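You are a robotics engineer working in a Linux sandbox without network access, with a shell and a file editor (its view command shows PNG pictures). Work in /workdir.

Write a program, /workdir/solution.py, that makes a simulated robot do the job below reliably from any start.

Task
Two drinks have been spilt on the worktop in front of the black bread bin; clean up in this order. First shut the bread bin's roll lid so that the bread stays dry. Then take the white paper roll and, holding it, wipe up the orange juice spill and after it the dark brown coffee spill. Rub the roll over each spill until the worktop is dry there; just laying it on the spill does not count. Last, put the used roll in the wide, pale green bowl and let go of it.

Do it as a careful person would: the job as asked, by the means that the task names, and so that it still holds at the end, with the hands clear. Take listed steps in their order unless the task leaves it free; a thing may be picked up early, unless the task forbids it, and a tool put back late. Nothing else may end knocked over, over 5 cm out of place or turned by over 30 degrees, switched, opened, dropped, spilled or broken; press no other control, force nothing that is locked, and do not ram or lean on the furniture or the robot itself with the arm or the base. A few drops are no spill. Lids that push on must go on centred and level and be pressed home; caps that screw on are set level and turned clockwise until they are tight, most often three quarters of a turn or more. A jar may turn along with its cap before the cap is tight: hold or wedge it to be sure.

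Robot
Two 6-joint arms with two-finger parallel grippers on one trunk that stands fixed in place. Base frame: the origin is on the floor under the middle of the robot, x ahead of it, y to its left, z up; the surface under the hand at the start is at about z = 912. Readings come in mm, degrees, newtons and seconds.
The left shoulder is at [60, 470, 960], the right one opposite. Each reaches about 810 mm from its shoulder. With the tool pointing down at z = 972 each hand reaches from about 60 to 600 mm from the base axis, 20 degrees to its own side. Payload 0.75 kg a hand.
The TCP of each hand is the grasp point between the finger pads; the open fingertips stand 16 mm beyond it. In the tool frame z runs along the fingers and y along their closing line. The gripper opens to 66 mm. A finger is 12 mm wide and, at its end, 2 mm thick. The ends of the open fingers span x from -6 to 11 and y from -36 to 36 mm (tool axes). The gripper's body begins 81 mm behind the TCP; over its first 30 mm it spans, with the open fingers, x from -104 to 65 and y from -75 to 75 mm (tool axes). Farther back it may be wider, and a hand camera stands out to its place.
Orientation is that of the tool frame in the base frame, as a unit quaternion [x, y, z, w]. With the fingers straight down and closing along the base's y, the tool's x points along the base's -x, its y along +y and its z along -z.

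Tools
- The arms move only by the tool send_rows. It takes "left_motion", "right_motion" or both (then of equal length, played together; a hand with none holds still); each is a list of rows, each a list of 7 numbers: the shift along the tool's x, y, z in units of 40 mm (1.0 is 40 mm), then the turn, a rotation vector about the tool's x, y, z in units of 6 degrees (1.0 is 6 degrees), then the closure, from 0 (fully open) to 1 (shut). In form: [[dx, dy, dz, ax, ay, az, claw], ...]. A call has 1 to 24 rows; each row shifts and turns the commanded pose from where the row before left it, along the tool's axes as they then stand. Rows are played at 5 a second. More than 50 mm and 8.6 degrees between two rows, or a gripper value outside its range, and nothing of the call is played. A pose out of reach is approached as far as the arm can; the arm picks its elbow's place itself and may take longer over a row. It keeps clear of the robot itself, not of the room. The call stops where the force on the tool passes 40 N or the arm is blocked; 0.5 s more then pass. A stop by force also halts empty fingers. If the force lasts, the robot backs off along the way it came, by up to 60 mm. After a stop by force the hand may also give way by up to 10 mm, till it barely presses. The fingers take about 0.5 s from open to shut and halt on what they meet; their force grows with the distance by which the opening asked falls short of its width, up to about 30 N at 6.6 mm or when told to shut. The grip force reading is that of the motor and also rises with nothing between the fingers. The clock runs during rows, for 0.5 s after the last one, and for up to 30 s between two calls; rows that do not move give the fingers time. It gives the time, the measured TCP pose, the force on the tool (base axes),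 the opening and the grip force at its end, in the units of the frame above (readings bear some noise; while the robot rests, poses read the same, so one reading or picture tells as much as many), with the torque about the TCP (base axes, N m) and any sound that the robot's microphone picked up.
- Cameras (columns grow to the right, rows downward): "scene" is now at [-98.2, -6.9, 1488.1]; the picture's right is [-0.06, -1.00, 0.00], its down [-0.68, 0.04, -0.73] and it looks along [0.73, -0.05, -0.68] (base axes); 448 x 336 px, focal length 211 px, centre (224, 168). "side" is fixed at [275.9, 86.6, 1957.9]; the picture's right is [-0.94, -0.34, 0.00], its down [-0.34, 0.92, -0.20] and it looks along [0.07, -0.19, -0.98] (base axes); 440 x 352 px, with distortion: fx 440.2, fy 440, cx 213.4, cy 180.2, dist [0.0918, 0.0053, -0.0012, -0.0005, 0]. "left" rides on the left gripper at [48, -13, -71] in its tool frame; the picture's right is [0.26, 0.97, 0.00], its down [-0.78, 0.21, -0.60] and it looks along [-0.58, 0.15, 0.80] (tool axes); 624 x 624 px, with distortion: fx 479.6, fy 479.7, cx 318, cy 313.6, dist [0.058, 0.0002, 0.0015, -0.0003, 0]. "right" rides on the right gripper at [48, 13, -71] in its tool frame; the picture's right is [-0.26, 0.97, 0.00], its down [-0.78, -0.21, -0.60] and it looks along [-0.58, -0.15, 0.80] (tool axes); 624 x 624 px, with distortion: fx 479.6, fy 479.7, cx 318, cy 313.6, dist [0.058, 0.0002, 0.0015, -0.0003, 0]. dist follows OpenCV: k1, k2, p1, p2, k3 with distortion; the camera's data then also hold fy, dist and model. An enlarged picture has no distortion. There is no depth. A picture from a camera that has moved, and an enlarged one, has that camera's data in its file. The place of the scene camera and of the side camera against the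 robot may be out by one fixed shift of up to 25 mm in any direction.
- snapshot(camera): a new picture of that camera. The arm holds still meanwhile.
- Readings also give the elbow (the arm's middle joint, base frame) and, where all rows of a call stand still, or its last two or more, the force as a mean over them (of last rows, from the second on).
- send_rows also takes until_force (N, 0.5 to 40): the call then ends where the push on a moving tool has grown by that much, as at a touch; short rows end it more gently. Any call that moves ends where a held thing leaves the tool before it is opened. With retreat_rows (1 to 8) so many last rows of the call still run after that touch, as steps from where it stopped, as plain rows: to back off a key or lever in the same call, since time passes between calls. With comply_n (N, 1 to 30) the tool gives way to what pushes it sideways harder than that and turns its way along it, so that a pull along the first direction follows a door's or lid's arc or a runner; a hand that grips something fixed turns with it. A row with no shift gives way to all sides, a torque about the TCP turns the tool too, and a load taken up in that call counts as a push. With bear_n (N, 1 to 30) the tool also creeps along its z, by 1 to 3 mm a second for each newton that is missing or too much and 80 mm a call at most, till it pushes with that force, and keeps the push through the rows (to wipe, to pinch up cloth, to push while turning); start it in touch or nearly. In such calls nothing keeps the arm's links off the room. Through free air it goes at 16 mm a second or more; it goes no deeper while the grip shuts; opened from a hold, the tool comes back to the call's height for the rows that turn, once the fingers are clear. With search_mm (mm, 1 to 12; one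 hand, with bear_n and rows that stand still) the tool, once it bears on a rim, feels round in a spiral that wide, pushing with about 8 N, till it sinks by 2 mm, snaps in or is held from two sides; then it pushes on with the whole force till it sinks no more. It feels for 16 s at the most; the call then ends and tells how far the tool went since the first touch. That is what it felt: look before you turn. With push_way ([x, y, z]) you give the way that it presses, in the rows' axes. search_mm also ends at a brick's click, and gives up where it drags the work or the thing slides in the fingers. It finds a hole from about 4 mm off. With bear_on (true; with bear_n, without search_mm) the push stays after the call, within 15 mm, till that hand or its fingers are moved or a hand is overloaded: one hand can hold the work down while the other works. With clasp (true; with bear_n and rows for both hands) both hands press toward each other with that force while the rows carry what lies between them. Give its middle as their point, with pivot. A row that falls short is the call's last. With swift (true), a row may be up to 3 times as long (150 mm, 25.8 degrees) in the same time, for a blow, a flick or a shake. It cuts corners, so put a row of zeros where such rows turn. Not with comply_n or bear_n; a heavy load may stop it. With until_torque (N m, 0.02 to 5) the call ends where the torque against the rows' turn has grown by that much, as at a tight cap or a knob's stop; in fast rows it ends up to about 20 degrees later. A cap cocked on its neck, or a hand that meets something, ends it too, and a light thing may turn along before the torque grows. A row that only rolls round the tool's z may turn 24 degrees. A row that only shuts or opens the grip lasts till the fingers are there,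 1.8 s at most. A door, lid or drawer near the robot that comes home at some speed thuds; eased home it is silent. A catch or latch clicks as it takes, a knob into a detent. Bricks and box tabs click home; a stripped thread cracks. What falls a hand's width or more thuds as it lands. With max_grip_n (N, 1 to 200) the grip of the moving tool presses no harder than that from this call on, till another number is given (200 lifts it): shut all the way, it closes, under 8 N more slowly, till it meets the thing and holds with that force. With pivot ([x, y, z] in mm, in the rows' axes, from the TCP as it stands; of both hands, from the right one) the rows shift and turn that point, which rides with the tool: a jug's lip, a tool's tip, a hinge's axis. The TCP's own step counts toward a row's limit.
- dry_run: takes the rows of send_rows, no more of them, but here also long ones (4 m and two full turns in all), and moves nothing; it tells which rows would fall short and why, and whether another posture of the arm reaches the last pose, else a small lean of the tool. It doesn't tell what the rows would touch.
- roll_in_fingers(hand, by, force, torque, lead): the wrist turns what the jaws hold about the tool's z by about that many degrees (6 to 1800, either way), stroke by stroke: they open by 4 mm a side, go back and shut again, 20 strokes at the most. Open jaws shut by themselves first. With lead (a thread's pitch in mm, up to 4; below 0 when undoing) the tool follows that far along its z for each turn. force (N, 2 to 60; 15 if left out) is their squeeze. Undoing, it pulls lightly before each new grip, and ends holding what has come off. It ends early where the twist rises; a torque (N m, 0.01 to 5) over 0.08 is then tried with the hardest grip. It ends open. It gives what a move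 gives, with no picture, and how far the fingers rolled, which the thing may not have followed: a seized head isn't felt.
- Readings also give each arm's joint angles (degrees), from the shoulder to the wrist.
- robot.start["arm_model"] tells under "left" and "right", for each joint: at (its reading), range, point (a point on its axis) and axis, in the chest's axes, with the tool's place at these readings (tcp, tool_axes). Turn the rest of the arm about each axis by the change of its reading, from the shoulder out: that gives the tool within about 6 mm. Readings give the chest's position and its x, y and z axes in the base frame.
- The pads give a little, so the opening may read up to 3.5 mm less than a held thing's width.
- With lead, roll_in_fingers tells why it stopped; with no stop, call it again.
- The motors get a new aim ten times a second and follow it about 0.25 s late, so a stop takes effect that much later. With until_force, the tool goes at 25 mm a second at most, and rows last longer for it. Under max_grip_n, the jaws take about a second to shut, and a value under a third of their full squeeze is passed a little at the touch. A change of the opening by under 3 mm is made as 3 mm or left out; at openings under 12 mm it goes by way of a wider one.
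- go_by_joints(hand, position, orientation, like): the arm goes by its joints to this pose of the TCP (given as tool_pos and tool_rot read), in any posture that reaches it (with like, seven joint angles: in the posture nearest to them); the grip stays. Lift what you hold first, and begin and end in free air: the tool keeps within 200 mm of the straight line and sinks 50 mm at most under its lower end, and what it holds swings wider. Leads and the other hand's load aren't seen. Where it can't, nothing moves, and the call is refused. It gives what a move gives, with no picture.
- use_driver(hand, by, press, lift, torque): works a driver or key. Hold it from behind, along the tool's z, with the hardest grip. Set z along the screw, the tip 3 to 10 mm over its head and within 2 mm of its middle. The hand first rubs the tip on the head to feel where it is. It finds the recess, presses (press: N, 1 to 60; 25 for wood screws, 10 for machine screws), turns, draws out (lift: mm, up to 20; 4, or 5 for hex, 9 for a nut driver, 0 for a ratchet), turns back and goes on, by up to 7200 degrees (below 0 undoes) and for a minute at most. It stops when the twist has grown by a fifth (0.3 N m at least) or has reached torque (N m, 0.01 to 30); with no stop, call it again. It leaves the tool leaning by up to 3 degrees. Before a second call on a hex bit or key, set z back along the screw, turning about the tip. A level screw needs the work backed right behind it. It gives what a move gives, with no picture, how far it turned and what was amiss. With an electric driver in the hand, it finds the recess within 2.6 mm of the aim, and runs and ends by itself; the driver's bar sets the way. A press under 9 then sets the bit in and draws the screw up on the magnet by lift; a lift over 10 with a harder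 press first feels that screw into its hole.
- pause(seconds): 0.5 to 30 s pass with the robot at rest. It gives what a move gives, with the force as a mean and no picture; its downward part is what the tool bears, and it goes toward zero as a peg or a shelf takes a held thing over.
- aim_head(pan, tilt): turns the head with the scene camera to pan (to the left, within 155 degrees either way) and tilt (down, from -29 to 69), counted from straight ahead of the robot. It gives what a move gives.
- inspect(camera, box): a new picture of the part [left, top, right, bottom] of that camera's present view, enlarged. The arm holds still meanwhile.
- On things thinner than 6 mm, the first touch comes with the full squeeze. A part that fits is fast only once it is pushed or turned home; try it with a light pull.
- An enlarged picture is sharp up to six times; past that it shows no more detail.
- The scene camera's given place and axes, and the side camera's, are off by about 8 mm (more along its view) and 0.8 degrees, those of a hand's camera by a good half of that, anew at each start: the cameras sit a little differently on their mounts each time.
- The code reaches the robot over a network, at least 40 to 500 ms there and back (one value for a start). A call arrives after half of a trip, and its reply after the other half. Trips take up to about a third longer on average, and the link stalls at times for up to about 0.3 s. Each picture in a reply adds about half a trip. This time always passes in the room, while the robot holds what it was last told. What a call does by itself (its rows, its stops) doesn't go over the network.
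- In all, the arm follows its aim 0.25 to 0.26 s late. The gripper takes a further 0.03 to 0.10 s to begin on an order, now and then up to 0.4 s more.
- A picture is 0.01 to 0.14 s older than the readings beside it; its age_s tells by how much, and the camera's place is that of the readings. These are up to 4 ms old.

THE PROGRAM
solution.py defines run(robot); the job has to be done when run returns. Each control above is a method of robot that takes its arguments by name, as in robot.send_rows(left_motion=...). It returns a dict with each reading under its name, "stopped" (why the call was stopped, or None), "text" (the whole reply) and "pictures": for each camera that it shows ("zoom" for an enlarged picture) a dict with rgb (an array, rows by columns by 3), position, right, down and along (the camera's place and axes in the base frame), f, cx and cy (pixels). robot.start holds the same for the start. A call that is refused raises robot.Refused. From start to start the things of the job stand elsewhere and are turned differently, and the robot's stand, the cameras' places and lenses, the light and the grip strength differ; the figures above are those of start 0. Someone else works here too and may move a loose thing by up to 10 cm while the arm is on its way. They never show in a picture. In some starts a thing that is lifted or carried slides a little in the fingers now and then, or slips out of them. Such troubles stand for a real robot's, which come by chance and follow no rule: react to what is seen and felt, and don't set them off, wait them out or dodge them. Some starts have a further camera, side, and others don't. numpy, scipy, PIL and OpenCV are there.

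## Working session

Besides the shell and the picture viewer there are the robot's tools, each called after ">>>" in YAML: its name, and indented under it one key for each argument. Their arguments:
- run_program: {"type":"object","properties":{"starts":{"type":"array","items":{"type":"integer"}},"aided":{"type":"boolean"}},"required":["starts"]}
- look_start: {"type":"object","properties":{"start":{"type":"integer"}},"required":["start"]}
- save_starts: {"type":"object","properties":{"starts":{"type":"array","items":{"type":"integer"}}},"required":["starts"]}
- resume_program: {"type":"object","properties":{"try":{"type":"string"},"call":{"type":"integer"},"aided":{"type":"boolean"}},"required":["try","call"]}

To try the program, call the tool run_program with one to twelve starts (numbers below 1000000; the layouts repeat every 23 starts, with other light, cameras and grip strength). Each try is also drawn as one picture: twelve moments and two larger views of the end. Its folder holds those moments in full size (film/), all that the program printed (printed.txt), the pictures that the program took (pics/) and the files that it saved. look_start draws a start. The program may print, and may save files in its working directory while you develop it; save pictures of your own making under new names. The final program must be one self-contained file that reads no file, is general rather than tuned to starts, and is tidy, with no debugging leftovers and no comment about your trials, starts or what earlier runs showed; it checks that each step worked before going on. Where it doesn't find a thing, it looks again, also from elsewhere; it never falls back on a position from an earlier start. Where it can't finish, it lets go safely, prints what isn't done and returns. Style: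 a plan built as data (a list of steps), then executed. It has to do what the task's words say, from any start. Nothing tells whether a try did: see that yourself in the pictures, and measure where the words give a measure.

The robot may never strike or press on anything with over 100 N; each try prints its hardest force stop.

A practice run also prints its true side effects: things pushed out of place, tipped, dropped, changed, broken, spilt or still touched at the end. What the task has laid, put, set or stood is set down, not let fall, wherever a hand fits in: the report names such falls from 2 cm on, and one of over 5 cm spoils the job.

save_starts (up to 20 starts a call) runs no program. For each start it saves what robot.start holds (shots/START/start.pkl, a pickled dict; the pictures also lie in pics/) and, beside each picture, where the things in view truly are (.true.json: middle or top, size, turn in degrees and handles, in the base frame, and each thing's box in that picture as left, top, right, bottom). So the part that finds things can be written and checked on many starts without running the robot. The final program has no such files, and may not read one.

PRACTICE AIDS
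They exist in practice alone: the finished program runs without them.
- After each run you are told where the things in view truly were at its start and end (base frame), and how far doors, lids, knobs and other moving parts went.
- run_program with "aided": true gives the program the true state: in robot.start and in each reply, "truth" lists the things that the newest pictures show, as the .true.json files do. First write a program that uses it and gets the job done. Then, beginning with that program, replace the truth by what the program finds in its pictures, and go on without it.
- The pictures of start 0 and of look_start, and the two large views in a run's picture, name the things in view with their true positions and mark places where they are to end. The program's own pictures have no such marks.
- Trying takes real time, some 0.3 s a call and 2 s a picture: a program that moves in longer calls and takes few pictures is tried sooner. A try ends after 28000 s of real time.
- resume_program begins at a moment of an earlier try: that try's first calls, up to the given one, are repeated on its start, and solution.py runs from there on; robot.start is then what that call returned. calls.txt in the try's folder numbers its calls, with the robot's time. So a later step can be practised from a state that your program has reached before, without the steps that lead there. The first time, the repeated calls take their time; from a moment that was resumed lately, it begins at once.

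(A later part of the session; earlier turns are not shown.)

```bash
cd /workdir; head -c 29000 dev/p4_job.py
```

```text
# ---------------------------------------------------------------- what the head camera knows

class Scene:
    """The map of the worktop. Its places differ from the arms' by a small offset."""

    def __init__(self, robot):
        self.robot = robot
        self.shift = np.zeros(3)

    def wide(self):
        self.whole = View(self.robot.snapshot(camera="scene")["pictures"]["scene"], self.shift)
        return self.whole

    def zoom(self, point, half_width):
        """An enlarged picture of the surroundings of a point."""
        size = self.whole.size
        half = min(half_width * self.whole.focal[0] / length(point - self.whole.eye) / size[0], 0.5) * size
        middle = np.clip(self.whole.project(point), half, size - half)
        box = np.round(np.concatenate([middle - half, middle + half])).astype(int).tolist()
        return View(self.robot.inspect(camera="scene", box=box)["pictures"]["zoom"], self.shift)

    def survey(self, pan, tilt):
        """Turns the head to the bowl and maps the bowl, the bin, the spills and the hob."""
        self.shift = np.zeros(3)
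        self.robot.aim_head(pan=pan, tilt=tilt)
        sight = at_height(spot_bowl(self.wide()) + [110, 30], WORKTOP) - self.whole.eye
        self.robot.aim_head(pan=float(bearing(sight)), tilt=float(-np.degrees(np.arcsin(unit(sight)[2]))))
        guess = spot_bowl(self.wide())
        rim = fit_bowl(self.zoom(at_height(guess, WORKTOP + RIM_HEIGHT), 170), guess, height_span=40)
        self.shift = (WORKTOP + RIM_HEIGHT - rim[2]) * UP
        self.bowl = self.first_bowl = rim[:2]
        self.wide()
        view = self.zoom(at_height(self.bowl + [120, 0], WORKTOP), 330)
        worktop = worktop_colour(view, self.bowl)
        self.front, self.inward = fit_bin_front(view, worktop, self.bowl)
        self.first_front = self.front
        self.spills = find_spills(view, worktop, self.open_top())
        self.wet = {name: cells.copy() for name, cells in self.spills.items()}
        self.dry_at_first = self.wet_and_dry(view)[1]
        self.behind_bowl = view.behind(self.bowl, BOWL_RADIUS + 4, [RIM_HEIGHT])
        dark = (light(view.level(WORKTOP) - worktop) < -0.9) & (distance_to(self.spills["coffee"]) > 15)
        self.hob_distance = distance_to(sum(patches(dark & self.open_top(15), 3000), np.zeros_like(dark)))

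    def recess(self):
        """How far the bin has given way."""
        return (self.front - self.first_front) @ self.inward

    def along_bin(self):
        return np.array([-self.inward[1], self.inward[0]])

    def open_top(self, margin=0.0):
        """The cells that the bin neither covers nor hides."""
        off = CELLS - self.front
        return (off @ self.inward < -PLINTH - margin) | (abs(off @ self.along_bin()) > BIN_WIDTH / 2 + 60)

    def lid_point(self, angle, radius):
        """A point in the lid's middle plane, as seen from its axle."""
        level, rise = radius * np.moveaxis(heading(angle), -1, 0)
        return np.multiply.outer(-level, at_height(self.inward, 0)) + np.multiply.outer(rise, UP)

    def axle(self):
        return at_height(self.front + AXLE_DEPTH * self.inward, WORKTOP + AXLE_HEIGHT)

    def handle_angle(self):
        """Looks at the bin and gives the angle at which its handle stands over the axle."""
        middle = self.axle() + self.lid_point(35, HANDLE_RADIUS)
        view = self.zoom(middle - 40 * UP, 230)
        self.find_bin_again(view)
        along = at_height(self.along_bin(), 0)
        sight = unit(fit_bar(view, middle, along, 100, side=7, step=0.5).sum(0))
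        angles = np.arange(0, 85, 0.2)
        arc = self.axle() + self.lid_point(angles, HANDLE_RADIUS) - view.eye
        best = abs(arc @ np.cross(sight, along)).argmin()
        aside = (sight * (arc[best] @ sight) - arc[best]) @ along
        self.front = self.front + aside * along[:2]
        return angles[best]

    def find_bin_again(self, view):
        try:
            point, self.inward = fit_bin_front(view, worktop_colour(view, self.bowl), self.bowl)
        except Trouble:
            return
        self.front = self.front + (point - self.front) @ self.inward * self.inward

    def find_bowl_again(self, view):
        try:
            self.bowl = fit_bowl(view, self.bowl)[:2]
        except Trouble:
            self.bowl = fit_bowl(view, spot_bowl(self.wide()))[:2]

    def look_at_bowl(self):
        self.find_bowl_again(self.zoom(at_height(self.bowl, WORKTOP + RIM_HEIGHT), 230))

    def base_at(self, place):
        """The height at which the roll stands there."""
        return WORKTOP + FLOOR_HEIGHT * (length(place - self.bowl) < BOWL_RADIUS / 2)

    def find_roll(self):
        view = self.wide()
        guess = spot_roll(view, worktop_colour(view, self.bowl))
        view = self.zoom(at_height((guess + self.bowl) / 2, WORKTOP + 40), 300)
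        self.find_bowl_again(view)
        return fit_roll(view, worktop_colour(view, self.bowl), guess, self.base_at(guess))[0]

    def wet_and_dry(self, view):
        """The cells that a picture shows to be wet, and those that it shows to be dry."""
        colours = view.level(WORKTOP) - worktop_colour(view, self.bowl)
        seen = self.open_top() & ~view.behind(self.bowl, BOWL_RADIUS + 4, [RIM_HEIGHT])
        seen &= length(CELLS - self.bowl) > 0.7 * BOWL_RADIUS
        bare = (abs(warmth(colours)) < 0.12) & (light(colours) > -0.7) & (light(colours) < 0.3)
        return seen & (warmth(colours) > 0.22), seen & bare

    def note_wet(self, view, name, hidden):
        """Brings the map of a spill up to date with a picture."""
        wet, dry = self.wet_and_dry(view)
        others = np.any([cells for other, cells in self.spills.items() if other != name], axis=0)
        near = distance_to(self.spills[name]) < np.minimum(distance_to(others), 12)
        parts = patches(wet & (self.open_top(8) | self.open_top(2) & near), 12)
        wet = sum((part for part in parts if area(part & near) > area(part & others)), np.zeros_like(wet))
        wet &= distance_to(others) > 8
        self.wet[name] = self.wet[name] & (hidden | ~dry) | (wet & ~hidden)
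        self.spills[name] |= self.wet[name] & self.open_top(8)

    def map_under_rim(self, view, name):
        """Adds what a hand camera sees of a spill. Gives the way in which its view fits the map."""
        if area(self.wet[name]) < 0.8 * area(self.spills[name]):
            raise Trouble("the spill has lost its outline")
        alignment = align_with_map(view, worktop_colour(view, self.bowl), self.wet[name], self.dry_at_first,
                                   self.bowl)
        self.note_wet(view.moved(*alignment), name, hidden=self.dry_at_first | self.wet[name])
        return alignment

    def assume_wet(self, name):
        """Takes a spill to go on behind the bowl, up to its rim."""
        self.wet[name] |= (self.behind_bowl & (distance_to(self.spills[name]) < 55)
                           & (length(CELLS - self.first_bowl) > BOWL_RADIUS))

    def bin_distance(self, places):
        """How far places are from the bin's plinth or the handle of its shut lid."""
        depth, aside = (places - self.front) @ self.inward, abs((places - self.front) @ self.along_bin())
        return np.minimum(*(np.hypot(np.maximum(-depth - out, 0), np.maximum(aside - width / 2, 0))
                            for out, width in ((PLINTH, BIN_WIDTH), (HANDLE_JUT, HANDLE_LENGTH))))

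    def room(self, shun=None):
        """For each cell, how much room the roll has there, also from a spill to be shunned."""
        distances = [length(CELLS - self.bowl) - BOWL_RADIUS - RIM_GAP, self.bin_distance(CELLS),
                     self.hob_distance - 4]
        if shun:
            distances.append(distance_to(self.spills[shun]) - 9)
        return np.min(distances, axis=0) - ROLL_RADIUS

    def off_handle(self, places):
        """These places for the roll, drawn back so far that it can pass the lid's handle."""
        excess = (places - self.front) @ self.inward + ROLL_RADIUS + HANDLE_JUT + HANDLE_GAP
        return places - np.multiply.outer(np.maximum(excess, 0), self.inward)

    def way_round_bowl(self, start, goal, free):
        """A path for the roll that passes behind the bowl and keeps to the free cells."""
        ends = np.array([start, goal]) - self.bowl
        count = int(length(goal - start) / 6) + 3
        turns, radii = np.linspace(*bearing(ends), count), np.linspace(*length(ends), count)
        path = self.off_handle(self.bowl + radii[:, None] * heading(turns))
        return np.vstack([nearest_in(free, path)[:-1], goal])


def rubbing_loop(patch, free):
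    """A closed path for the roll's middle on which its end sweeps the whole patch."""
    cells = CELLS[patch]
    middle = (cells.min(0) + cells.max(0)) / 2
    ways = heading(np.arange(0, 361, 10))
    rim = cells[((cells - middle) @ ways.T).argmax(0)] + 10 * ways
    rim = along_path(rim, max(int(path_length(rim) / 8), 16))
    radius = np.maximum(length(rim - middle) - (ROLL_RADIUS - 12), 22)
    loop = nearest_in(free, middle + radius[:, None] * unit(rim - middle))
    loop = np.where((length(loop - rim) > ROLL_RADIUS - 6)[:, None], nearest_in(free, rim), loop)
    return nearest_in(free, along_path(loop, int(path_length(loop) / 6) + 2))


# ---------------------------------------------------------------- the job

class Job:
    def __init__(self, robot):
        self.scene = Scene(robot)
        self.left, self.right = Arm(robot, "left"), Arm(robot, "right")
        self.offset = np.zeros(2)       # from a place on the map to the same place for the arm
        self.lid_offset = None          # the same for the lid's handle
        self.tilt = HOLD_TILTS[-1]      # of the fingers that hold the roll
        self.stand_z = None             # the hand's height when the roll that it holds stands
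        self.offsets = []               # as measured since the roll was last taken
        self.rounds = {"juice": 0, "coffee": 0}
        self.pushes = BIN_PUSHES
        self.undone = []

    # Looking.

    def look_round(self, attempt):
        self.right.park()
        self.scene.survey(*((-10, 42), (-35, 48), (15, 36))[attempt % 3])

    def look_under_rim(self, arm, name):
        """Aims a hand camera from the side at the part of a spill that the bowl hides."""
        scene = self.scene
        target = scene.bowl + self.offset + 110 * unit(CELLS[scene.spills[name]].mean(0) - scene.bowl)
        for turn in -arm.side * np.arange(90, 45, -5):
            place, axes = at_height(target - 235 * heading(turn), WORKTOP + 205), tool_axes(turn, 24)
            if arm.overreach(place, axes) < -15:
                break
        arm.move([place], axes)
        arm.watching = True
        if not arm.alignment:
            try:
                arm.alignment = scene.map_under_rim(arm.view(), name)
            except Trouble:
                scene.assume_wet(name)

    def map_juice(self, attempt):
        self.look_under_rim(self.right, "juice")
        self.right.park()

    # The lid.

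    def sight_handle(self, guess, aside):
        """Where the right hand's camera sees the handle. Its length tells how far off it is."""
        arm, along = self.right, at_height(self.scene.along_bin(), 0)
        axes = tool_axes(arm.bearing_to(guess) - 3, 62)
        vantage = guess + aside * along + 10 * UP - 115 * axes[:, 2]
        arm.move([at_height((arm.aim + vantage) / 2, max(vantage[2], arm.aim[2])), vantage], axes)
        view = arm.view()
        sights = fit_bar(view, guess + 8 * UP, along, 30, side=5, step=0.9)
        ranges = np.linalg.lstsq(sights.T * [-1, 1], HANDLE_LENGTH * along, rcond=None)[0]
        handle = view.eye + ranges @ sights / 2
        if length(handle - guess) > 60:
            raise Trouble("the cameras disagree about the handle")
        return handle

    def shut_lid(self, attempt):
        """Hooks the shut fingertips over the handle and draws it down its arc.

        The handle's height is taken from the map: the wrist's true slant would falsify it.
        """
        scene, arm = self.scene, self.right
        angle = scene.handle_angle()
        if angle < HANDLE_SHUT + HANDLE_PLAY / 2:
            return
        on_map = scene.axle() + scene.lid_point(angle, HANDLE_RADIUS)
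        guess = on_map + at_height(self.offset, 0)
        if attempt or self.lid_offset is None:
            self.lid_offset = (self.sight_handle(guess, 32 - 10 * attempt) - on_map)[:2]
        turn = arm.bearing_to(guess) - 3
        axle = scene.axle() + at_height(self.lid_offset - 20 * scene.along_bin(), 9)
        angles = np.linspace(angle + 7, HANDLE_SHUT - attempt, 12)
        tips = axle + scene.lid_point(angles, LID_RADIUS + np.interp(angles, [15, 50], [4, 1]) - 2 * attempt)
        for tilt in range(58, 76, 2):
            axes = tool_axes(turn, tilt)
            if arm.overreach(tips[0] - FINGERTIP * axes[:, 2], axes) < -7:
                break
        first = tips[0] - FINGERTIP * axes[:, 2]
        hover = first + scene.lid_point(52, 32.0)
        arm.closure = 1.0
        arm.move([hover + 15 * unit(UP - axes[:, 2]), hover], axes, step=12)
        arm.settle(hover)
        lag = arm.aim - arm.tcp
        try:
            arm.move([first + lag], step=5)
        except Trouble:
            lag = arm.tcp - first       # the fingertips have met the lid early
        last_axes = tool_axes(turn, 52)
        arm.move(tips + lag - FINGERTIP * np.linspace(axes[:, 2], last_axes[:, 2], len(tips)), last_axes, step=5)
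        arm.move_by(45 * unit(0.7 * UP - at_height(scene.inward, 0)), step=8)
        arm.park()
        if scene.handle_angle() > HANDLE_SHUT + HANDLE_PLAY:
            raise Trouble("the lid is still open")
        self.offset = self.lid_offset

    # Handling the roll.

    def hand_over(self, arm, places, z, turn):
        """Where the TCP is when it holds the roll at these places on the map."""
        return at_height(places + self.offset + HOLD_ASIDE * heading(turn + 90 * arm.side), z)

    def turn_of(self, arm):
        return bearing(arm.aim_axes[:, 2])

    def roll_place(self, arm):
        return (arm.tcp - self.hand_over(arm, np.zeros(2), 0, self.turn_of(arm)))[:2]

    def in_reach(self, arm, places, turn, tilt, spare, lift=0.0):
        tcp = self.hand_over(arm, places, WORKTOP + ROLL_HEIGHT + lift, turn)
        return arm.overreach(tcp, tool_axes(turn, tilt)) < -spare

    def tilt_for(self, arm, places):
        """The least tilt of the fingers at which the arm reaches all these places with ease."""
        for tilt in HOLD_TILTS:
            if all(self.in_reach(arm, place, arm.bearing_to(place), tilt, EASY_SPARE) for place in places):
                break
        return tilt

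    def grasp(self, arm, place, tilt):
        """Guides one finger into the roll's core by the hand camera, and pinches the wall."""
        self.tilt = tilt
        axes = tool_axes(arm.bearing_to(place) + 5 * arm.side, tilt)
        depth = 29 - 0.4 * tilt
        to_tcp = -axes @ [1.25, -arm.side * OPENING / 2, FINGERTIP - depth]
        top = self.scene.base_at(place) + ROLL_HEIGHT
        core = at_height(place + self.offset, top)
        far = core + to_tcp - 110 * axes[:, 2]
        arm.move([far + 25 * UP - 35 * axes[:, 2], far], axes)
        core = fit_core(arm.view(), core, 36)
        back = 55
        for _ in range(7):
            arm.come_to(core + to_tcp - back * axes[:, 2])
            before, core = core, fit_core(arm.view(), at_height(core, top), 30)
            if back < 40 and length(core - before) < 5:
                break
            back = 30 if length(core - before) < 15 else 70
        else:
            raise Trouble("the roll's core is not clear")
        goal = core + to_tcp
        aside = goal - arm.tcp - ((goal - arm.tcp) @ axes[:, 2]) * axes[:, 2]
        arm.move([arm.aim + aside, arm.aim + goal - arm.tcp], step=4)
        for _ in range(3):
            if length(goal - arm.tcp) > 3.5 and length(goal - arm.aim) < 30:
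                arm.move_by(goal - arm.tcp, step=4)
        if length(goal - arm.tcp) > 8:
            raise Trouble("the finger does not go into the core")
        self.pinch(arm)
        self.stand_z, self.offsets = arm.tcp[2] - (self.scene.base_at(place) - WORKTOP), []
        self.look_at_held_roll(arm)

    def pinch(self, arm):
        """Shuts the fingers on the wall, a little higher or lower until their gap is snug."""
        arm.grip(1.0)
        for _ in range(3):
            if abs(arm.gap - SNUG_GAP) < 1:
                break
            rise = np.clip((arm.gap - SNUG_GAP) / 0.45, -3, 7) if arm.has_roll() else -7
            z = arm.tcp[2] + rise
            arm.grip(0.1)
            (arm.rise_to if rise > 0 else arm.sink_to)(z, within=1.5)
            arm.grip(1.0)
        if not arm.has_roll():
            raise Trouble("the fingers missed the roll's wall")
        arm.holding = True

    def look_at_held_roll(self, arm, view=None):
        """Sets the offset anew from where the held roll stands. Lets go of it if it leans."""
        scene, place = self.scene, self.roll_place(arm)
        view = view or scene.zoom(at_height((place + scene.bowl) / 2, WORKTOP + 40), 280)
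        scene.find_bowl_again(view)
        try:
            seen, lean = fit_roll(view, worktop_colour(view, scene.bowl), place, scene.base_at(place),
                                  hinge=-arm.aim_axes[:, 1])
        except Trouble:
            return
        if abs(lean) > 10:
            self.let_go(arm)
            raise Trouble("the roll had turned in the fingers")
        self.offsets.append(self.offset + place - seen)
        self.offset = np.median(self.offsets[-3:], axis=0)

    def carry(self, arm, goal, turn):
        """Lifts the roll, takes it behind the bowl to the goal and stands it there."""
        scene, start = self.scene, self.roll_place(arm)
        from_bowl = length(start - scene.bowl) < BOWL_RADIUS
        z = self.stand_z + (RIM_HEIGHT + RIM_CLEARANCE if from_bowl else CARRY_HEIGHT)
        arm.rise_to(z - 15)
        arm.move([arm.aim + 15 * UP], tool_axes(self.turn_of(arm), self.tilt + CARRY_LEAN), step=6)
        arm.rise_to(z)
        path = [goal] if from_bowl else scene.way_round_bowl(start, goal, scene.room() > 12)
        turns = np.linspace(self.turn_of(arm), turn, len(path) + 1)[1:]
        for part in np.array_split(np.arange(len(path)), 1 + len(path) // 20):
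            points = self.hand_over(arm, np.array(path)[part], arm.aim[2], turns[part])
            arm.move(points, tool_axes(turns[part[-1]], self.tilt + CARRY_LEAN), step=14)
            arm.rise_to(z, within=8)
        self.set_down(arm, self.stand_z)

    def set_down(self, arm, z):
        arm.move_by((z + 4 - arm.tcp[2]) * UP, axes=tool_axes(self.turn_of(arm), self.tilt), step=6)
        arm.move_by(0, rest=10, press=True)

    def slide(self, path, step=8.0):
        """Rubs the roll along a path on the map, pressing it down."""
        arm = self.right
        arm.move(self.hand_over(arm, np.array(path), arm.aim[2], self.turn_of(arm)), step=step, press=True)

    def slide_to(self, goal, free):
        self.slide(self.scene.way_round_bowl(self.roll_place(self.right), goal, free))

    def let_go(self, arm):
        """Takes the push off the standing roll, opens the fingers and leaves."""
        arm.rise_to(arm.tcp[2] + 1.5, within=0)
        arm.back_out()
        arm.park()

    def take_roll(self, attempt=0):
        """Takes the roll in the right hand, unless it has it. The left may have to pass it over."""
        scene = self.scene
        if self.right.holding:
            return
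        if self.left.watching:
            self.left.park()
        place = scene.find_roll()
        turn = self.right.bearing_to(place)
        if not self.in_reach(self.right, place, turn, HOLD_TILTS[-1], 6):
            near = self.in_reach(self.right, CELLS, turn, HOLD_TILTS[-1], 30)
            beside = (CELLS - scene.bowl) @ scene.along_bin() > BOWL_RADIUS
            goal = nearest_in(near & beside & (scene.room("coffee") > 16), place)
            self.grasp(self.left, place, self.tilt_for(self.left, [place, goal]))
            self.carry(self.left, goal, self.turn_of(self.left))
            self.let_go(self.left)
            place = scene.find_roll()
        farthest = rubbing_loop(scene.spills["coffee"], scene.room() > 0)
        self.grasp(self.right, place, self.tilt_for(self.right, [place, *farthest]))

    # Wiping.

    def free_cells(self, name, shun):
        """Where the roll may stand while it wipes this spill."""
        scene = self.scene
        middle = CELLS[scene.spills[name]].mean(0)
        free = (scene.room(shun) > 0) & ((CELLS - scene.bowl) @ scene.inward > 0)
        free &= self.in_reach(self.right, CELLS, self.right.bearing_to(middle), self.tilt, 0)
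        labels, _ = ndimage.label(free)
        return labels == labels[cell_of(nearest_in(free, middle))]

    def check_spill(self, name):
        """Looks at the spill, the bowl, the bin and the roll. Gives the cells the roll hides."""
        scene, arm = self.scene, self.right
        view = scene.zoom(at_height(scene.bowl + [120, -30], WORKTOP), 270)
        self.look_at_held_roll(arm, view)
        place, self.stand_z = self.roll_place(arm), arm.tcp[2]
        scene.find_bin_again(view)
        views = [view]                  # the head's picture has the last word
        if self.left.watching and self.left.alignment:
            views.insert(0, self.left.view().moved(*self.left.alignment))
        for view in views:
            hidden = view.behind(place, ROLL_RADIUS + 12, np.linspace(0, ROLL_HEIGHT, 8))
            scene.note_wet(view, name, hidden)
        return hidden

    def ease_bowl(self, name, shun):
        """Eases the bowl aside with the roll, a little, where its rim overhangs what is wet."""
        scene = self.scene
        cells = CELLS[scene.wet[name]]
        under_rim = BOWL_RADIUS + RIM_GAP - length(cells - scene.bowl)
        way = unit(scene.bowl - cells[under_rim.argmax()])
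        nudges = np.arange(1, under_rim.max() + 4)
        nudges = nudges[length(scene.bowl + nudges[:, None] * way - scene.first_bowl) < MOST_NUDGE]
        if not len(nudges):
            return
        goal, free = scene.bowl + nudges[-1] * way, self.free_cells(name, shun)
        start = nearest_in(free, scene.bowl - (BOWL_RADIUS + ROLL_RADIUS + 25) * way)
        self.slide_to(start, free)
        aim = goal - (BOWL_RADIUS + ROLL_RADIUS - NUDGE_SLACK) * way
        for _ in range(4):
            self.slide([aim], step=3)
            scene.look_at_bowl()
            short = (goal - scene.bowl) @ way
            if short < 1.5:
                break
            aim = aim + min(short + 1, 6) * way
        self.slide([start])
        self.check_spill(name)

    def rub(self, name, shun, wet, laps):
        """Rubs round and round over every patch of these cells."""
        free = self.free_cells(name, shun)
        for cluster in patches(distance_to(wet) < 20, 0):
            loop = rubbing_loop(cluster & wet, free)
            self.slide_to(loop[0], free)
            rounds = int(np.clip(100 * laps / max(path_length(loop), 1), laps, 3 * laps))
            self.slide(np.tile(loop, (rounds, 1)))
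            passed = np.zeros_like(free)
            passed[cell_of(loop)] = True
            self.scene.wet[name] &= ~(cluster & wet) | (distance_to(passed) > ROLL_RADIUS + 2)

    def rub_along_bin(self, name, shun, wet):
        """Rubs to and fro over these cells, brushing the bin but never its handle's ends.

        Each call goes a little farther in, so that the bin gives way. Once it resists, none follows.
        """
        scene, end = self.scene, HANDLE_LENGTH / 2
        push = self.pushes[0] - max(scene.recess(), 0)
        later, self.pushes = self.pushes[1:], ()
        asides = (CELLS[wet] - scene.front) @ scene.along_bin()
        for first, last, jut in ((10 - end, end - 10, HANDLE_JUT), (end + 40, BIN_WIDTH / 2, PLINTH),
                                 (-BIN_WIDTH / 2, -end - 40, PLINTH)):
            near = asides[(asides > first - 18) & (asides < last + 18)]
            if len(near):
                right = np.clip(near.min() - 15, first, last - 35)
                left = np.clip(near.max() + 15, right + 35, last)
                marks = np.array([[right, -10]] + [[right, push - 3], [left, push - 3], [left, push], [right, push]] * 6
                                 + [[right, -14]]) - [0, ROLL_RADIUS + jut]
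                path = scene.front + marks @ [scene.along_bin(), scene.inward]
                self.slide_to(path[0], self.free_cells(name, shun))
                self.slide(path, step=5)
        self.pushes = later

    def stand_aside(self, name, shun, place):
        """Slides the roll out of the cameras' way. A last short stroke back sets it upright."""
        free = self.free_cells(name, shun)
        goal = nearest_in(free & (self.scene.room(shun) > 4), self.scene.off_handle(place))
        path = self.scene.way_round_bowl(self.roll_place(self.right), goal, free)
        self.slide([*path, *path[:-5:-1]])

    def wipe(self, attempt, name, shun=None, watch=False):
        """Rubs a spill, looks, and rubs what is left, until the worktop is dry there."""
        scene, arm = self.scene, self.right
        self.take_roll()
        middle = CELLS[scene.spills[name]].mean(0)
        turn, free = arm.bearing_to(middle), self.free_cells(name, shun)
        if arm.tcp[2] > self.stand_z + 12 or distance_to(free)[cell_of(self.roll_place(arm))] > 25:
            self.carry(arm, nearest_in(free & (scene.room(shun) > 12), middle), turn)
        place = nearest_in(free, self.roll_place(arm))
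        arm.move([self.hand_over(arm, place, arm.aim[2], turn)], tool_axes(turn, self.tilt), step=4, press=True)
        self.check_spill(name)
        if watch and not self.left.watching:
            self.look_under_rim(self.left, name)
        while area(scene.wet[name]) >= SPECK and self.rounds[name] < RUB_ROUNDS:
            count = self.rounds[name]
            if count:
                self.ease_bowl(name, shun)
            at_bin = scene.wet[name] & (scene.bin_distance(CELLS) < 8) & (count > 0)
            in_open, enough = scene.wet[name] & ~at_bin, 0 if self.pushes == BIN_PUSHES else DROP
            go_on_at_bin = area(at_bin) > enough and self.pushes and scene.recess() < MOST_RECESS
            if not (in_open.any() or go_on_at_bin):
                break
            self.rub(name, shun if count < 3 else None, in_open, 4 if count else 6)
            self.rounds[name] += 1
            if go_on_at_bin:
                self.rub_along_bin(name, shun, at_bin)
            for aside in (-200, 130):
                self.stand_aside(name, shun, middle + [0, aside])
                if not (self.check_spill(name) & scene.spills[name]).any():
                    break
        if area(scene.wet[name]) > DROPS:
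            self.undone.append(f"wipe up the last {area(scene.wet[name]):.0f} mm2 of the {name}")

    # Putting the roll away.

    def put_in_bowl(self, attempt):
        """Lifts the roll over the rim, stands it on the bowl's floor and lets go."""
        scene, arm = self.scene, self.right
        if self.left.watching:
            self.left.park()
        self.take_roll()
        inside = length(self.roll_place(arm) - scene.bowl) < BOWL_RADIUS / 3
        z = self.stand_z + (FLOOR_HEIGHT if inside else RIM_HEIGHT) + RIM_CLEARANCE
        arm.rise_to(z)
        for _ in range(8):
            scene.look_at_bowl()
            way = scene.bowl - self.roll_place(arm)
            if length(way) < 7:
                break
            arm.move_by(at_height(unit(way) * min(length(way), 60), 0), step=8)
            arm.rise_to(z, within=4)
        else:
            raise Trouble("the roll does not come over the bowl")
        self.set_down(arm, self.stand_z + FLOOR_HEIGHT)
        scene.look_at_bowl()
        if length(scene.bowl - self.roll_place(arm)) > BOWL_RADIUS / 3:
            raise Trouble("the roll has come down beside the bowl's floor")
        self.let_go(arm)
        if length(scene.find_roll() - scene.bowl) > BOWL_RADIUS / 2:
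            raise Trouble("the roll is not in the bowl")

    # When something goes wrong.

    def recover(self):
        """Brings each hand to where any step can begin anew."""
        if self.left.holding:
            self.set_down(self.left, self.stand_z)
            self.let_go(self.left)
        for arm in (self.right, self.left):
            if not (arm.holding or arm.watching):
                if arm.tcp[2] < WORKTOP + 200:
                    arm.back_out()
                arm.park()

    def give_up(self):
        if self.right.holding:
            self.set_down(self.right, self.stand_z + self.scene.base_at(self.roll_place(self.right)) - WORKTOP)
            self.let_go(self.right)
        self.left.watching = False
        self.recover()


# What
```

```bash
cd /workdir; tail -c +29001 dev/p4_job.py; cat dev/p9_debug.py
```

```text
 is to be done, the method that does and checks it, its arguments, and how often to try.
PLAN = [
    ("find the bowl, the bin and the spills", Job.look_round, {}, 3),
    ("see how far the juice runs under the bowl", Job.map_juice, {}, 2),
    ("shut the bread bin", Job.shut_lid, {}, 4),
    ("take the paper roll", Job.take_roll, {}, 5),
    ("wipe up the juice", Job.wipe, {"name": "juice", "shun": "coffee"}, 12),
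    ("wipe up the coffee", Job.wipe, {"name": "coffee", "watch": True}, 12),
    ("put the roll in the bowl", Job.put_in_bowl, {}, 6),
    ("make sure that the bin is still shut", Job.shut_lid, {}, 4),
]


def run(robot):
    job = Job(robot)
    for index, (what, method, arguments, tries) in enumerate(PLAN):
        for attempt in range(tries):
            try:
                if attempt:
                    job.recover()
                method(job, attempt, **arguments)
                break
            except (Trouble, robot.Refused) as trouble:
                print(f"{what}: {trouble}")
        else:
            try:
                job.give_up()
            except (Trouble, robot.Refused) as trouble:
                print(f"letting go: {trouble}")
            job.undone += [step[0] for step in PLAN[index:]]
            break
    print("Not done: " + "; ".join(job.undone) if job.undone else "Done.")


# ---- development wrapper
import builtins, traceback, pickle, functools
np.set_printoptions(precision=1, suppress=True, linewidth=220)
_f = open('log.txt', 'w')
def log(*a):
    _f.write(' '.join(str(x) for x in a) + '\n'); _f.flush()
def print(*a):
    builtins.print(*a); log('!!!!', *a)
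    if 'Done' not in a[0]: log(traceback.format_exc()[-700:])
_S = {'n': 0, 'truth': {}, 'job': None, 'k': 0}
class _Robot:
    def __init__(s, r): s.r = r; s.start = r.start; s.Refused = r.Refused
    def __getattr__(s, name):
        def call(**kw):
            rep = getattr(s.r, name)(**kw); _S['n'] += 1
            if name in ('send_rows', 'go_by_joints'):
                side = kw.get('hand') or ('left' if 'left_motion' in kw else 'right'); arm = getattr(_S['job'], side)
                ex = [l for l in rep['text'].split('\n') if not l.startswith(('clock', 'left_', 'right_', 'chest', 'head', 'left j', 'right j'))]
                log('  ', _S['n'], side[0], len(kw.get(side + '_motion', [])), 'B' if 'bear_n' in kw else '', 't', rep['clock'], 'tcp', rep[side + '_tool_pos'], 'aim', arm.aim, 'F', rep[side + '_wrist_force'], 'gap', rep[side + '_finger_gap'], ex or '', rep['stopped'] or '')
            elif 'truth' in rep:
                log('  ', _S['n'], name, kw.get('camera', ''), [(t['name'][:6], t['centre'], t.get('tilt', t.get('now')), t.get('yaw')) for t in rep['truth'] if t['name'] in ('toilet roll', 'pasta bowl', 'bread bin roll')])
            else: log('  ', _S['n'], name, kw.get('camera', ''))
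            return rep
        return call
def _brief(v):
    if isinstance(v, np.ndarray): return v if v.size < 7 else '[%s]' % (v.sum() if v.dtype == bool else len(v))
    if isinstance(v, (tuple, list)): return ' '.join(str(_brief(x)) for x in v[:4])
    if isinstance(v, float): return round(v, 2)
    return v if isinstance(v, (int, str, dict, type(None))) else getattr(v, 'name', '')
def _wrap(f, state=False):
    @functools.wraps(f)
    def g(*a, **k):
        if state: log('>', f.__name__, *[_brief(x) for x in a[1:]])
        r = f(*a, **k); j = _S['job']; s = j.scene
        log('<', f.__name__, _brief(r), *(('off', j.offset, 'z', j.stand_z, 'bowl', s.bowl, 'front', s.front, round(bearing(s.inward), 1), {n: int(w.sum() * 4) for n, w in s.wet.items()}) if state and hasattr(s, 'wet') else ()))
        if f.__name__ in ('check_spill', 'look_under_rim'):
            im = np.zeros(CELLS.shape[:2] + (3,), np.uint8); im[s.room() > 0] = 60; im[s.spills['juice'] | s.spills['coffee']] += 40; im[length(CELLS - s.bowl) < 103] = (90, 140, 90); im[s.bin_distance(CELLS) == 0] = (120, 60, 60)
            im[s.wet['juice']] = (0, 160, 255); im[s.wet['coffee']] = (0, 0, 255)
            if 'loop' in _S: im[cell_of(_S['loop'])] = 255
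            cv2.imwrite('map_%03d.png' % _S['n'], im[20:260, 40:320][::-1, ::-1])
        if f.__name__ == 'rubbing_loop': _S['loop'] = r
        return r
    return g
for _n in ('fit_core', 'fit_roll', 'fit_fingers', 'spot_roll', 'align_with_map', 'rubbing_loop'): globals()[_n] = _wrap(globals()[_n])
Scene.handle_angle = _wrap(Scene.handle_angle)
for _n in ('grasp', 'carry', 'check_spill', 'ease_bowl', 'rub', 'rub_along_bin', 'set_down', 'look_under_rim', 'let_go', 'recover', 'look_at_held_roll'): setattr(Job, _n, _wrap(getattr(Job, _n), True))
PLAN = [(w, _wrap(m, True), a, t) for w, m, a, t in PLAN]
_init = Job.__init__
def _init2(self, robot): _init(self, robot); _S['job'] = self
Job.__init__ = _init2
_run = run
def run(robot):
    r = _Robot(robot); _run(r)
    j = _S['job']; s = j.scene
    try:
        s.zoom(at_height(s.bowl + [120, -30], WORKTOP), 230)
        t = s.bowl + j.offset + [80, -70]
        j.right.move([[t[0], t[1] - 215, 1110]], tool_axes(90, 22)); r.snapshot(camera='right'); j.right.park()
    except Exception as e: log('dev look', e)
```

```bash
cd /workdir; ls runs | grep 034; python3 dev/sm.py 034; python3 dev/lg.py 034_start129 | cut -c1-260 | head -120; ls runs/034_start129* runs/034_start129*/pics
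```

```text
034_start116
034_start119
034_start125
034_start126
034_start127
034_start128
034_start129
034_start130
034_start132
034_start134
034_start135
034_start136
034_start116 [13]shut_lid [27]grasp r36 c c c c gap30.7 t0 [39]carry 15764/0 R 696/0 696/0 e 696/0 R c12512/0 c12512/0 c13244/0 R c296/0 e B c212/0 e B c204/0 e B c188/0 e B c88/0 e B c36/0 e [154]put_in_bowl [172]let_go [182]shut_lid !!183 Done.!! maxtilt 0
034_start119 [13]shut_lid [27]grasp r26 c c c gap30.8 t0 [37]carry 15424/0 R [65]let_go !!72 wipe up the juice: the roll had turned in the fingers!! [78]grasp r24 c c c gap30.0 t0 520/0 e 520/0 R c12820/0 c12820/0 c13092/0 R [134]let_go !!142 wipe up the coffee: the roll had turned in the fingers!! [148]grasp r22 c c c gap30.8 t0 c404/0 e B c248/0 e B [177]let_go !!183 wipe up the coffee: the roll had turned in the fingers!! [189]grasp r24 c c c gap30.8 t0 c248/0 e B c236/0 e B c96/0 e B !!226 wipe up the coffee: stopped: stopped in row 15 !! c96/0 e [229]put_in_bowl [247]let_go [257]shut_lid !!258 Done.!! maxtilt 0
034_start125 [13]shut_lid [27]grasp r36 c c c gap30.9 t0 [37]carry 15252/0 R 360/0 360/0 e 360/0 R c12280/0 c12280/0 c12840/0 R c204/0 e B c0/0 [115]put_in_bowl [135]let_go [146]shut_lid !!147 Done.!! maxtilt 0
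034_start126 [13]shut_lid [27]grasp r36 c !!32 take the paper roll: the roll's core is not where it was!! [40]grasp r36 c c c gap30.4 t0 [50]carry 15932/0 R 532/0 532/0 e 532/0 R c12252/0 c12252/0 c12732/0 R c308/0 e B c156/0 e B c108/0 e B c80/0 e B c56/0 e [156]put_in_bowl [174]let_go [185]shut_lid !!186 Done.!! maxtilt 0
034_start127 [13]shut_lid [27]grasp r34 c c c c gap30.2 t0 [42]carry 14876/0 R 304/0 304/0 e 304/0 R c12732/0 c12732/0 c12996/0 R c208/0 e B c116/0 e B c108/0 e B c0/0 [138]put_in_bowl [156]let_go [166]shut_lid !!167 Done.!! maxtilt 0
034_start128 [13]shut_lid [30]grasp r36 c c c gap30.0 t0 [40]carry !!44 wipe up the juice: the roll slipped out!! [52]grasp l28 c c c gap30.5 t0 [64]carry [71]let_go [79]grasp r36 c c c gap29.8 t0 [95]carry !!100 wipe up the juice: the roll slipped out!! [108]grasp l36 c c c !!121 wipe up the juice: the finger does not go into the core!! [129]grasp l36 c c c c c c c !!164 wipe up the juice: the finger does not go into the core!! [172]grasp l36 c c c !!186 wipe up the juice: the finger does not go into the core!! [194]grasp l36 c c c !!208 wipe up the juice: the finger does not go into the core!! [216]grasp l36 c c c c c c c !!252 wipe up the juice: the finger does not go into the core!! [260]grasp l36 c c c c c c c !!295 wipe up the juice: the finger does not go into the core!! [303]grasp l36 c c c c c !!328 wipe up the juice: the finger does not go into the core!! [336]grasp l36 c c c c c c c c !!376 wipe up the juice: the roll's core is not clear!! [384]grasp l36 c c c !!398 wipe up the juice: the finger does not go into the core!! [406]grasp l36 c c c !!420 wipe up the juice: the finger does not go into the core!! !!426 Not done: wipe up the juice; wipe up the coffee; put the roll in the bowl; make sure that !! maxtilt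 0
034_start129 [13]shut_lid !!16 shut the bread bin: the lid's handle is not clear!! [22]shut_lid !!25 shut the bread bin: the lid's handle is not clear!! [31]shut_lid !!34 shut the bread bin: the lid's handle is not clear!! [40]shut_lid !!43 shut the bread bin: the lid's handle is not clear!! !!49 Not done: shut the bread bin; take the paper roll; wipe up the juice; wipe up the coffee; !! maxtilt 0
034_start130 [13]shut_lid [27]grasp r36 c c c gap29.9 t0 [37]carry 14980/0 R 460/0 460/0 e 460/0 R c12392/0 c12392/0 c12892/0 R c252/0 e B c160/0 e B c132/0 e B c12/0 [134]put_in_bowl [152]let_go [161]shut_lid !!172 Done.!! maxtilt 0
034_start132 [13]shut_lid [27]grasp r36 c !!32 take the paper roll: the roll's core is not where it was!! [40]grasp r36 c c c gap29.6 t0 [53]carry 14964/0 R 552/0 552/0 e 552/0 R c12124/0 c12124/0 c12608/0 R c304/0 e B c208/0 e B c168/0 e B c72/0 e B c8/0 [160]put_in_bowl [180]let_go [190]shut_lid !!191 Done.!! maxtilt 0
034_start134 [13]shut_lid [27]grasp r36 c c c gap30.4 t0 [37]carry !!42 wipe up the juice: the roll slipped out!! [50]grasp r36 c c c gap29.3 t0 [59]carry !!63 wipe up the juice: stopped: stopped in row 5 !! [65]carry !!66 wipe up the juice: stopped: stopped in row 3 !! [68]carry !!69 wipe up the juice: stopped: stopped in row 3 !! [71]carry 15604/0 R 524/0 524/0 e 524/0 R c12260/0 c12260/0 c12996/0 R c244/0 e B c96/0 e B c28/0 e [156]put_in_bowl [174]let_go [185]shut_lid !!186 Done.!! maxtilt 0
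034_start135 [13]shut_lid [27]grasp r34 c c c gap30.7 t0 [37]carry 15260/0 R 752/0 752/0 e 752/0 R c12420/0 c12420/0 c13072/0 R c368/0 e B c244/0 e B c228/0 e B c140/0 e B c0/0 [141]put_in_bowl [159]let_go [169]shut_lid !!170 Done.!! maxtilt 0
034_start136 [13]shut_lid [27]grasp r36 c c c gap30.8 t0 [38]carry 15216/0 R 612/0 612/0 e 612/0 R c12012/0 c12012/0 c12552/0 R c332/0 e B c240/0 e B c128/0 e B c60/0 e B c32/0 e [144]put_in_bowl [162]let_go [173]shut_lid !!174 Done.!! maxtilt 0
> look_round 0 
 1 r 10 tcp [303 -472 1189] aim [300 -470 1190] F [10 0 10] gap 66.0 
 2 r 0 tcp [303 -471 1185] aim [300 -470 1190] F [10 -0 11] gap 66.0 
< look_round off [0 0] z bowl [378 -180] front [805 -176] -0 {j11264 c12312} 
> map_juice 0 
> look_under_rim right juice 
 10 r 13 tcp [455 -494 1111] aim [457 -492 1117] F [-15 4 -9] gap 66.0 
< align_with_map [517 -316 912] -3 [23 -6 -23] 
 12 r 13 tcp [306 -470 1184] aim [300 -470 1190] F [10 -0 9] gap 66.0 
 13 r 0 tcp [305 -470 1184] aim [300 -470 1190] F [11 -1 8] gap 66.0 
< map_juice off [0 0] z bowl [378 -180] front [805 -176] -0 {j15984 c12312} 
> shut_lid 0 
< handle_angle 33 
 15 r 18 tcp [716 -209 1092] aim [718 -205 1098] F [-23 -11 -3] gap 66.0 
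!!!! shut the bread bin: the lid's handle is not clear 
<run_path>.Trouble: the lid's handle is not clear 
> recover 
 17 r 4 tcp [717 -207 1092] aim [718 -205 1098] F [-26 -12 -3] gap 66.0 
 18 r 8 tcp [683 -216 1095] aim [676 -217 1131] F [27 12 6] gap 66.0 
 19 r 16 tcp [306 -470 1186] aim [300 -470 1190] F [10 0 8] gap 66.0 
 20 r 0 tcp [305 -471 1184] aim [300 -470 1190] F [10 -1 9] gap 66.0 
 21 l 3 tcp [303 469 1189] aim [300 470 1190] F [9 0 13] gap 66.0 
 22 l 0 tcp [303 469 1186] aim [300 470 1190] F [9 -1 13] gap 66.0 
< recover off [0 0] z bowl [378 -180] front [804 -208] -0 {j15984 c12312} 
> shut_lid 1 
< handle_angle 28 
 24 r 17 tcp [712 -224 1089] aim [712 -217 1087] F [-20 -10 1] gap 66.0 
!!!! shut the bread bin: the lid's handle is not clear 
<run_path>.Trouble: the lid's handle is not clear 
> recover 
 26 r 4 tcp [712 -224 1089] aim [712 -217 1087] F [-14 -8 4] gap 66.0 
 27 r 8 tcp [677 -228 1086] aim [670 -229 1120] F [25 10 4] gap 66.0 
 28 r 15 tcp [306 -467 1183] aim [300 -470 1190] F [8 0 5] gap 66.0 
 29 r 0 tcp [305 -468 1183] aim [300 -470 1190] F [7 2 1] gap 66.0 
 30 l 1 tcp [302 470 1185] aim [300 470 1190] F [3 1 2] gap 66.0 
 31 l 0 tcp [302 470 1185] aim [300 470 1190] F [3 1 1] gap 66.0 
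< recover off [0 0] z bowl [378 -180] front [804 -211] -0 {j15984 c12312} 
> shut_lid 2 
< handle_angle 26 
 33 r 17 tcp [707 -236 1086] aim [708 -227 1081] F [-21 -10 3] gap 66.0 
!!!! shut the bread bin: the lid's handle is not clear 
<run_path>.Trouble: the lid's handle is not clear 
> recover 
 35 r 4 tcp [708 -236 1086] aim [708 -227 1081] F [-20 -9 3] gap 66.0 
 36 r 8 tcp [673 -238 1081] aim [666 -239 1114] F [23 8 1] gap 66.0 
 37 r 15 tcp [305 -470 1184] aim [300 -470 1190] F [8 2 5] gap 66.0 
 38 r 0 tcp [304 -471 1184] aim [300 -470 1190] F [6 -1 2] gap 66.0 
 39 l 1 tcp [302 469 1185] aim [300 470 1190] F [1 1 1] gap 66.0 
 40 l 0 tcp [302 469 1185] aim [300 470 1190] F [2 1 1] gap 66.0 
< recover off [0 0] z bowl [378 -180] front [804 -211] -0 {j15984 c12312} 
> shut_lid 3 
< handle_angle 24 
 42 r 17 tcp [705 -248 1084] aim [705 -238 1075] F [-20 -10 6] gap 66.0 
!!!! shut the bread bin: the lid's handle is not clear 
<run_path>.Trouble: the lid's handle is not clear 
> recover 
 44 r 4 tcp [707 -248 1085] aim [705 -238 1075] F [-18 -9 6] gap 66.0 
 45 r 8 tcp [670 -249 1077] aim [663 -250 1108] F [21 7 1] gap 66.0 
 46 r 15 tcp [307 -469 1183] aim [300 -470 1190] F [8 1 4] gap 66.0 
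 47 r 0 tcp [304 -470 1184] aim [300 -470 1190] F [10 0 9] gap 66.0 
 48 l 1 tcp [301 469 1186] aim [300 470 1190] F [1 0 1] gap 66.0 
 49 l 0 tcp [301 469 1186] aim [300 470 1190] F [1 0 1] gap 66.0 
< recover off [0 0] z bowl [378 -180] front [804 -212] -0 {j15984 c12312} 
!!!! Not done: shut the bread bin; take the paper roll; wipe up the juice; wipe up the coffee; put the roll in the bowl; make sure that the bin is still shut 
 51 r 13 tcp [457 -467 1105] aim [458 -465 1110] F [-16 2 -10] gap 66.0 
 53 r 13 tcp [306 -470 1184] aim [300 -470 1190] F [10 -1 8] gap 66.0 
 54 r 0 tcp [305 -469 1183] aim [300 -470 1190] F [9 -1 5] gap 66.0 
runs/034_start129:
calls.txt
film
film.png
log.txt
map_011.png
pics
printed.txt
solution.py

runs/034_start129/pics:
000_left.json
000_left.png
000_right.json
000_right.png
000_scene.json
000_scene.png
000_side.json
000_side.png
005_scene.json
005_scene.png
007_scene.json
007_scene.png
008_zoom.json
008_zoom.png
009_scene.json
009_scene.png
010_zoom.json
010_zoom.png
012_right.json
012_right.png
016_zoom.json
016_zoom.png
019_right.json
019_right.png
027_zoom.json
027_zoom.png
030_right.json
030_right.png
038_zoom.json
038_zoom.png
041_right.json
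041_right.png
049_zoom.json
049_zoom.png
052_right.json
052_right.png
060_zoom.json
060_zoom.png
063_right.json
063_right.png
```

```bash
cd /workdir; cat dev/show.py dev/ends.py dev/t25.py dev/t26.py dev/ed.py dev/build.sh dev/lg.py
```

```text
import sys,glob,os; sys.path.insert(0,'/workdir/dev')
from mont import mont; from PIL import Image
# usage: show.py rundir pattern cols width [first last]
d=sorted(glob.glob('/workdir/runs/'+sys.argv[1]+'*'))[-1]
fs=sorted(f for p in sys.argv[2].split(',') for f in glob.glob(d+'/pics/*'+p+'*.png'))
cols=int(sys.argv[3]);w=int(sys.argv[4])
if len(sys.argv)>5: fs=fs[int(sys.argv[5]):int(sys.argv[6])]
ims=[]
for f in fs:
    i=Image.open(f).convert('RGB'); ims.append(i.resize((w,int(w*i.height/i.width)),Image.LANCZOS))
mont(ims,'/workdir/dev/m1.png',cols,labels=[os.path.basename(f) for f in fs])
# usage: ends.py runprefix  -> last zoom (and under-rim look) of each run
import sys,glob,os; sys.path.insert(0,'/workdir/dev')
from mont import mont; from PIL import Image
ims=[];lab=[]
for d in sorted(glob.glob('/workdir/runs/'+sys.argv[1]+'*')):
    z=sorted(glob.glob(d+'/pics/*zoom.png'),key=lambda f:int(os.path.basename(f).split('_')[0]))[-1]
    r=sorted(glob.glob(d+'/pics/*right.png'),key=lambda f:int(os.path.basename(f).split('_')[0]))[-1]
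    ims+= [Image.open(z).convert('RGB').resize((400,300)),Image.open(r).convert('RGB').crop((0,0,624,468)).resize((400,300))]; lab+=[d.split('/')[-1],'']
mont(ims,'/workdir/dev/m1.png',4,labels=lab)
import sys,glob,json,os,re,time
from t20 import load,mont,Image
exec(''.join(open('/workdir/dev/'+f).read() for f in('p1_head.py','p2_see.py','p3_arm.py','p4_job.py')))
np.set_printoptions(precision=0,suppress=True)
class Fake:
    def __init__(s,d): s.f=sorted(f for f in glob.glob(d+'/pics/*.png') if os.path.basename(f)[:3]!='000' and os.path.exists(f[:-3]+'json')); s.d=d
    def nxt(s,k):
        while not s.f[0].endswith(k+'.png'): s.f.pop(0)
        return {'pictures':{k:load(s.f.pop(0))}}
    def aim_head(s,**k): pass
    def snapshot(s,camera): return s.nxt(camera)
    def inspect(s,**k): return s.nxt('zoom')
def one(d):
    r=Fake(d); s=Scene(r); s.survey(0,0); out=d.split('start')[1]; im=np.zeros(CELLS.shape[:2]+(3,),np.uint8)
    im[length(CELLS-s.bowl)<103]=(90,140,90)
    for cam,name in(('right','juice'),('left','coffee')):
        try:
            v=View(r.snapshot(cam)['pictures'][cam]); 
            if cam=='left':
                s.bowl=np.array([float(x) for x in re.findall(r'look_under_rim None off.*bowl \[([^\]]*)\]',open(d+'/log.txt').read())[1].split()])
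            t=time.time(); a=s.map_under_rim(v,name); out+=f' | {name} {a[1]:.0f} {a[2]} {area(s.wet[name]):.0f} {time.time()-t:.1f}s'
        except (Trouble,IndexError) as e: out+=f' | {e}'
        im[s.wet[name]]=(255,160,0) if cam=='right' else (160,60,20)
    return out,im[40:240,60:300][::-1,::-1]
if __name__=='__main__':
    from multiprocessing import Pool
    ds=sorted(glob.glob('/workdir/runs/02[348]_*'))
    res=Pool(6).map(one,ds)
    print('\n'.join(r[0] for r in res))
    mont([Image.fromarray(r[1]) for r in res],'/workdir/dev/m1.png',6,labels=[d.split('start')[1] for d in ds])
import sys,glob,json,os,re
sys.path.insert(0,'/workdir/dev')
from t20 import load
exec(''.join(open('/workdir/dev/'+f).read() for f in('p1_head.py','p2_see.py','p3_arm.py','p4_job.py')))
np.set_printoptions(precision=0,suppress=True,linewidth=200)
def nums(s): return np.array([float(x) for x in re.findall(r'-?\d+\.?\d*',s)])
def one(d):
    try: L=open(d+'/log.txt').read()
    except: return None
    if '> shut_lid 0' not in L: return None
    part=L.split('> shut_lid 0')[1].split('< shut_lid')[0].split('> recover')[0]
    ff=re.findall(r'fit_fingers (\[.*?\])',L)
    rows=re.findall(r' r (\d+) +t \S+ tcp (\[.*?\]) aim (\[.*?\]) F (\[.*?\]) gap \S+ (.*)',part)
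    if len(rows)<2 or 'snapshot right' not in part: return None
    front=nums(re.findall(r'front (\[.*?\])',L)[0])
    ang=float(re.findall(r'handle_angle (\S+)',part)[0])
    pics=sorted(glob.glob(d+'/pics/*_right.png')); pics=[p for p in pics if os.path.basename(p)[:3]!='000']
    pic=None
    for p in pics:
        j=json.load(open(p[:-3]+'json'))
        if j['along'][0]>0.9: pic=load(p); break
    if pic is None: return None
    tcp=nums(rows[0][1])
    # tool axes from the camera's
    cam=np.array([pic['right'],pic['down'],pic['along']]).T
    loc=np.array([[-0.26,0.97,0],[-0.78,-0.21,-0.6],[-0.58,-0.15,0.8]]).T
    axes=Rotation.from_matrix(cam@np.linalg.inv(loc)).as_matrix()
    sh,rt=fit_fingers(View(pic),tcp,axes,65.9)
    v=View(pic,axes@sh)
    guess=np.array([front[0]+153-169*np.cos(np.radians(ang)),front[1],942+169*np.sin(np.radians(ang))])
    along=np.array([0,1.,0])
    try: s=fit_bar(v,guess+8*UP,along,30,side=5,step=0.9)
    except Trouble as e: return d[-12:]+' '+str(e)
    r=np.linalg.lstsq(s.T*[-1,1],100*along,rcond=None)[0]; h=v.eye+r@s/2
    th=[x for x in rows if 'thud' in x[4]]
    fin=nums(th[0][1]) if th else np.zeros(3)
    X=50*(front[0]>625); 
    return f"{d[-12:]:13s} ang {ang:.1f} guess {guess-[X,0,0]} est {h-[X,0,0]} hover {nums(rows[1][2])-[X,0,0]} fin {fin-[X,0,0]} {'STOP' if 'stopped' in part else ''} sh {sh}"
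if __name__=='__main__':
    from multiprocessing import Pool
    ds=sorted(glob.glob('/workdir/runs/02[348]_*')+glob.glob('/workdir/runs/030_*'))
    print('\n'.join(r for r in Pool(6).map(one,ds) if r))
H,SE,A,J,D='/workdir/dev/p1_head.py','/workdir/dev/p2_see.py','/workdir/dev/p3_arm.py','/workdir/dev/p4_job.py','/workdir/dev/p9_debug.py'
def sub(path, old, new, n=1):
    s=open(path).read(); assert s.count(old)==n, (path, old[:60], s.count(old)); open(path,'w').write(s.replace(old,new))
def between(path,a,b,new):
    s=open(path).read(); assert s.count(a)==1,(a,s.count(a)); i=s.index(a); k=s.index(b,i); open(path,'w').write(s[:i]+new+s[k:])
cd /workdir; cat dev/p1_head.py dev/p2_see.py dev/p3_arm.py dev/p4_job.py > solution.py
[ "$1" = final ] || cat dev/p9_debug.py >> solution.py
python3 -m py_compile solution.py && wc -l solution.py
import sys,glob,re
# usage: lg.py run [first call] [last call] [mode: s = states only]
d=sorted(glob.glob('/workdir/runs/'+sys.argv[1]+'*'))[-1]
a=int(sys.argv[2]) if len(sys.argv)>2 else 0; b=int(sys.argv[3]) if len(sys.argv)>3 else 9999
brief=len(sys.argv)>4; n=0; last=''
for l in open(d+'/log.txt'):
    m=re.match(r' +(\d+) (\w+)',l)
    if m: n=int(m.group(1))
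    if not a<=n<=b: continue
    if not (m or l[0] in '<>!R'): continue
    if 'fit_fingers' in l or 'spot_roll' in l or 'rubbing_loop' in l or 'look_at_held' in l or l.startswith(('> check','< look_under')): continue
    if m and m.group(2) not in 'rl':
        t=re.findall(r"\('(toilet|pasta )', \[([^\]]*)\], ([-\d.]+), ([-\d.]+)",l)
        l=' '.join(f"{x[0][0]}[{x[1]}]{x[2]},{x[3]}" for x in t)
        if l==last or not l: continue
        last=l; l=f' {n} '+l
    elif m and brief and 'heard' not in l and 'stopped' not in l: continue
    l=re.sub(r'(\d)\.\d+',r'\1',l) if not m or m.group(2) not in 'rl' else re.sub(r' t [\d.]+','',re.sub(r'(\d)\.\d*(?=[,\] ].*gap)',r'\1',l))
    l=re.sub(r'\s+',' ',l).replace('[ ','[').replace(' ]',']').replace(', ',' ').replace('. ',' ').replace('.]',']').replace("'juice': ",'j').replace("'coffee': ",'c').replace(' None','')
    print(l[:170])
```

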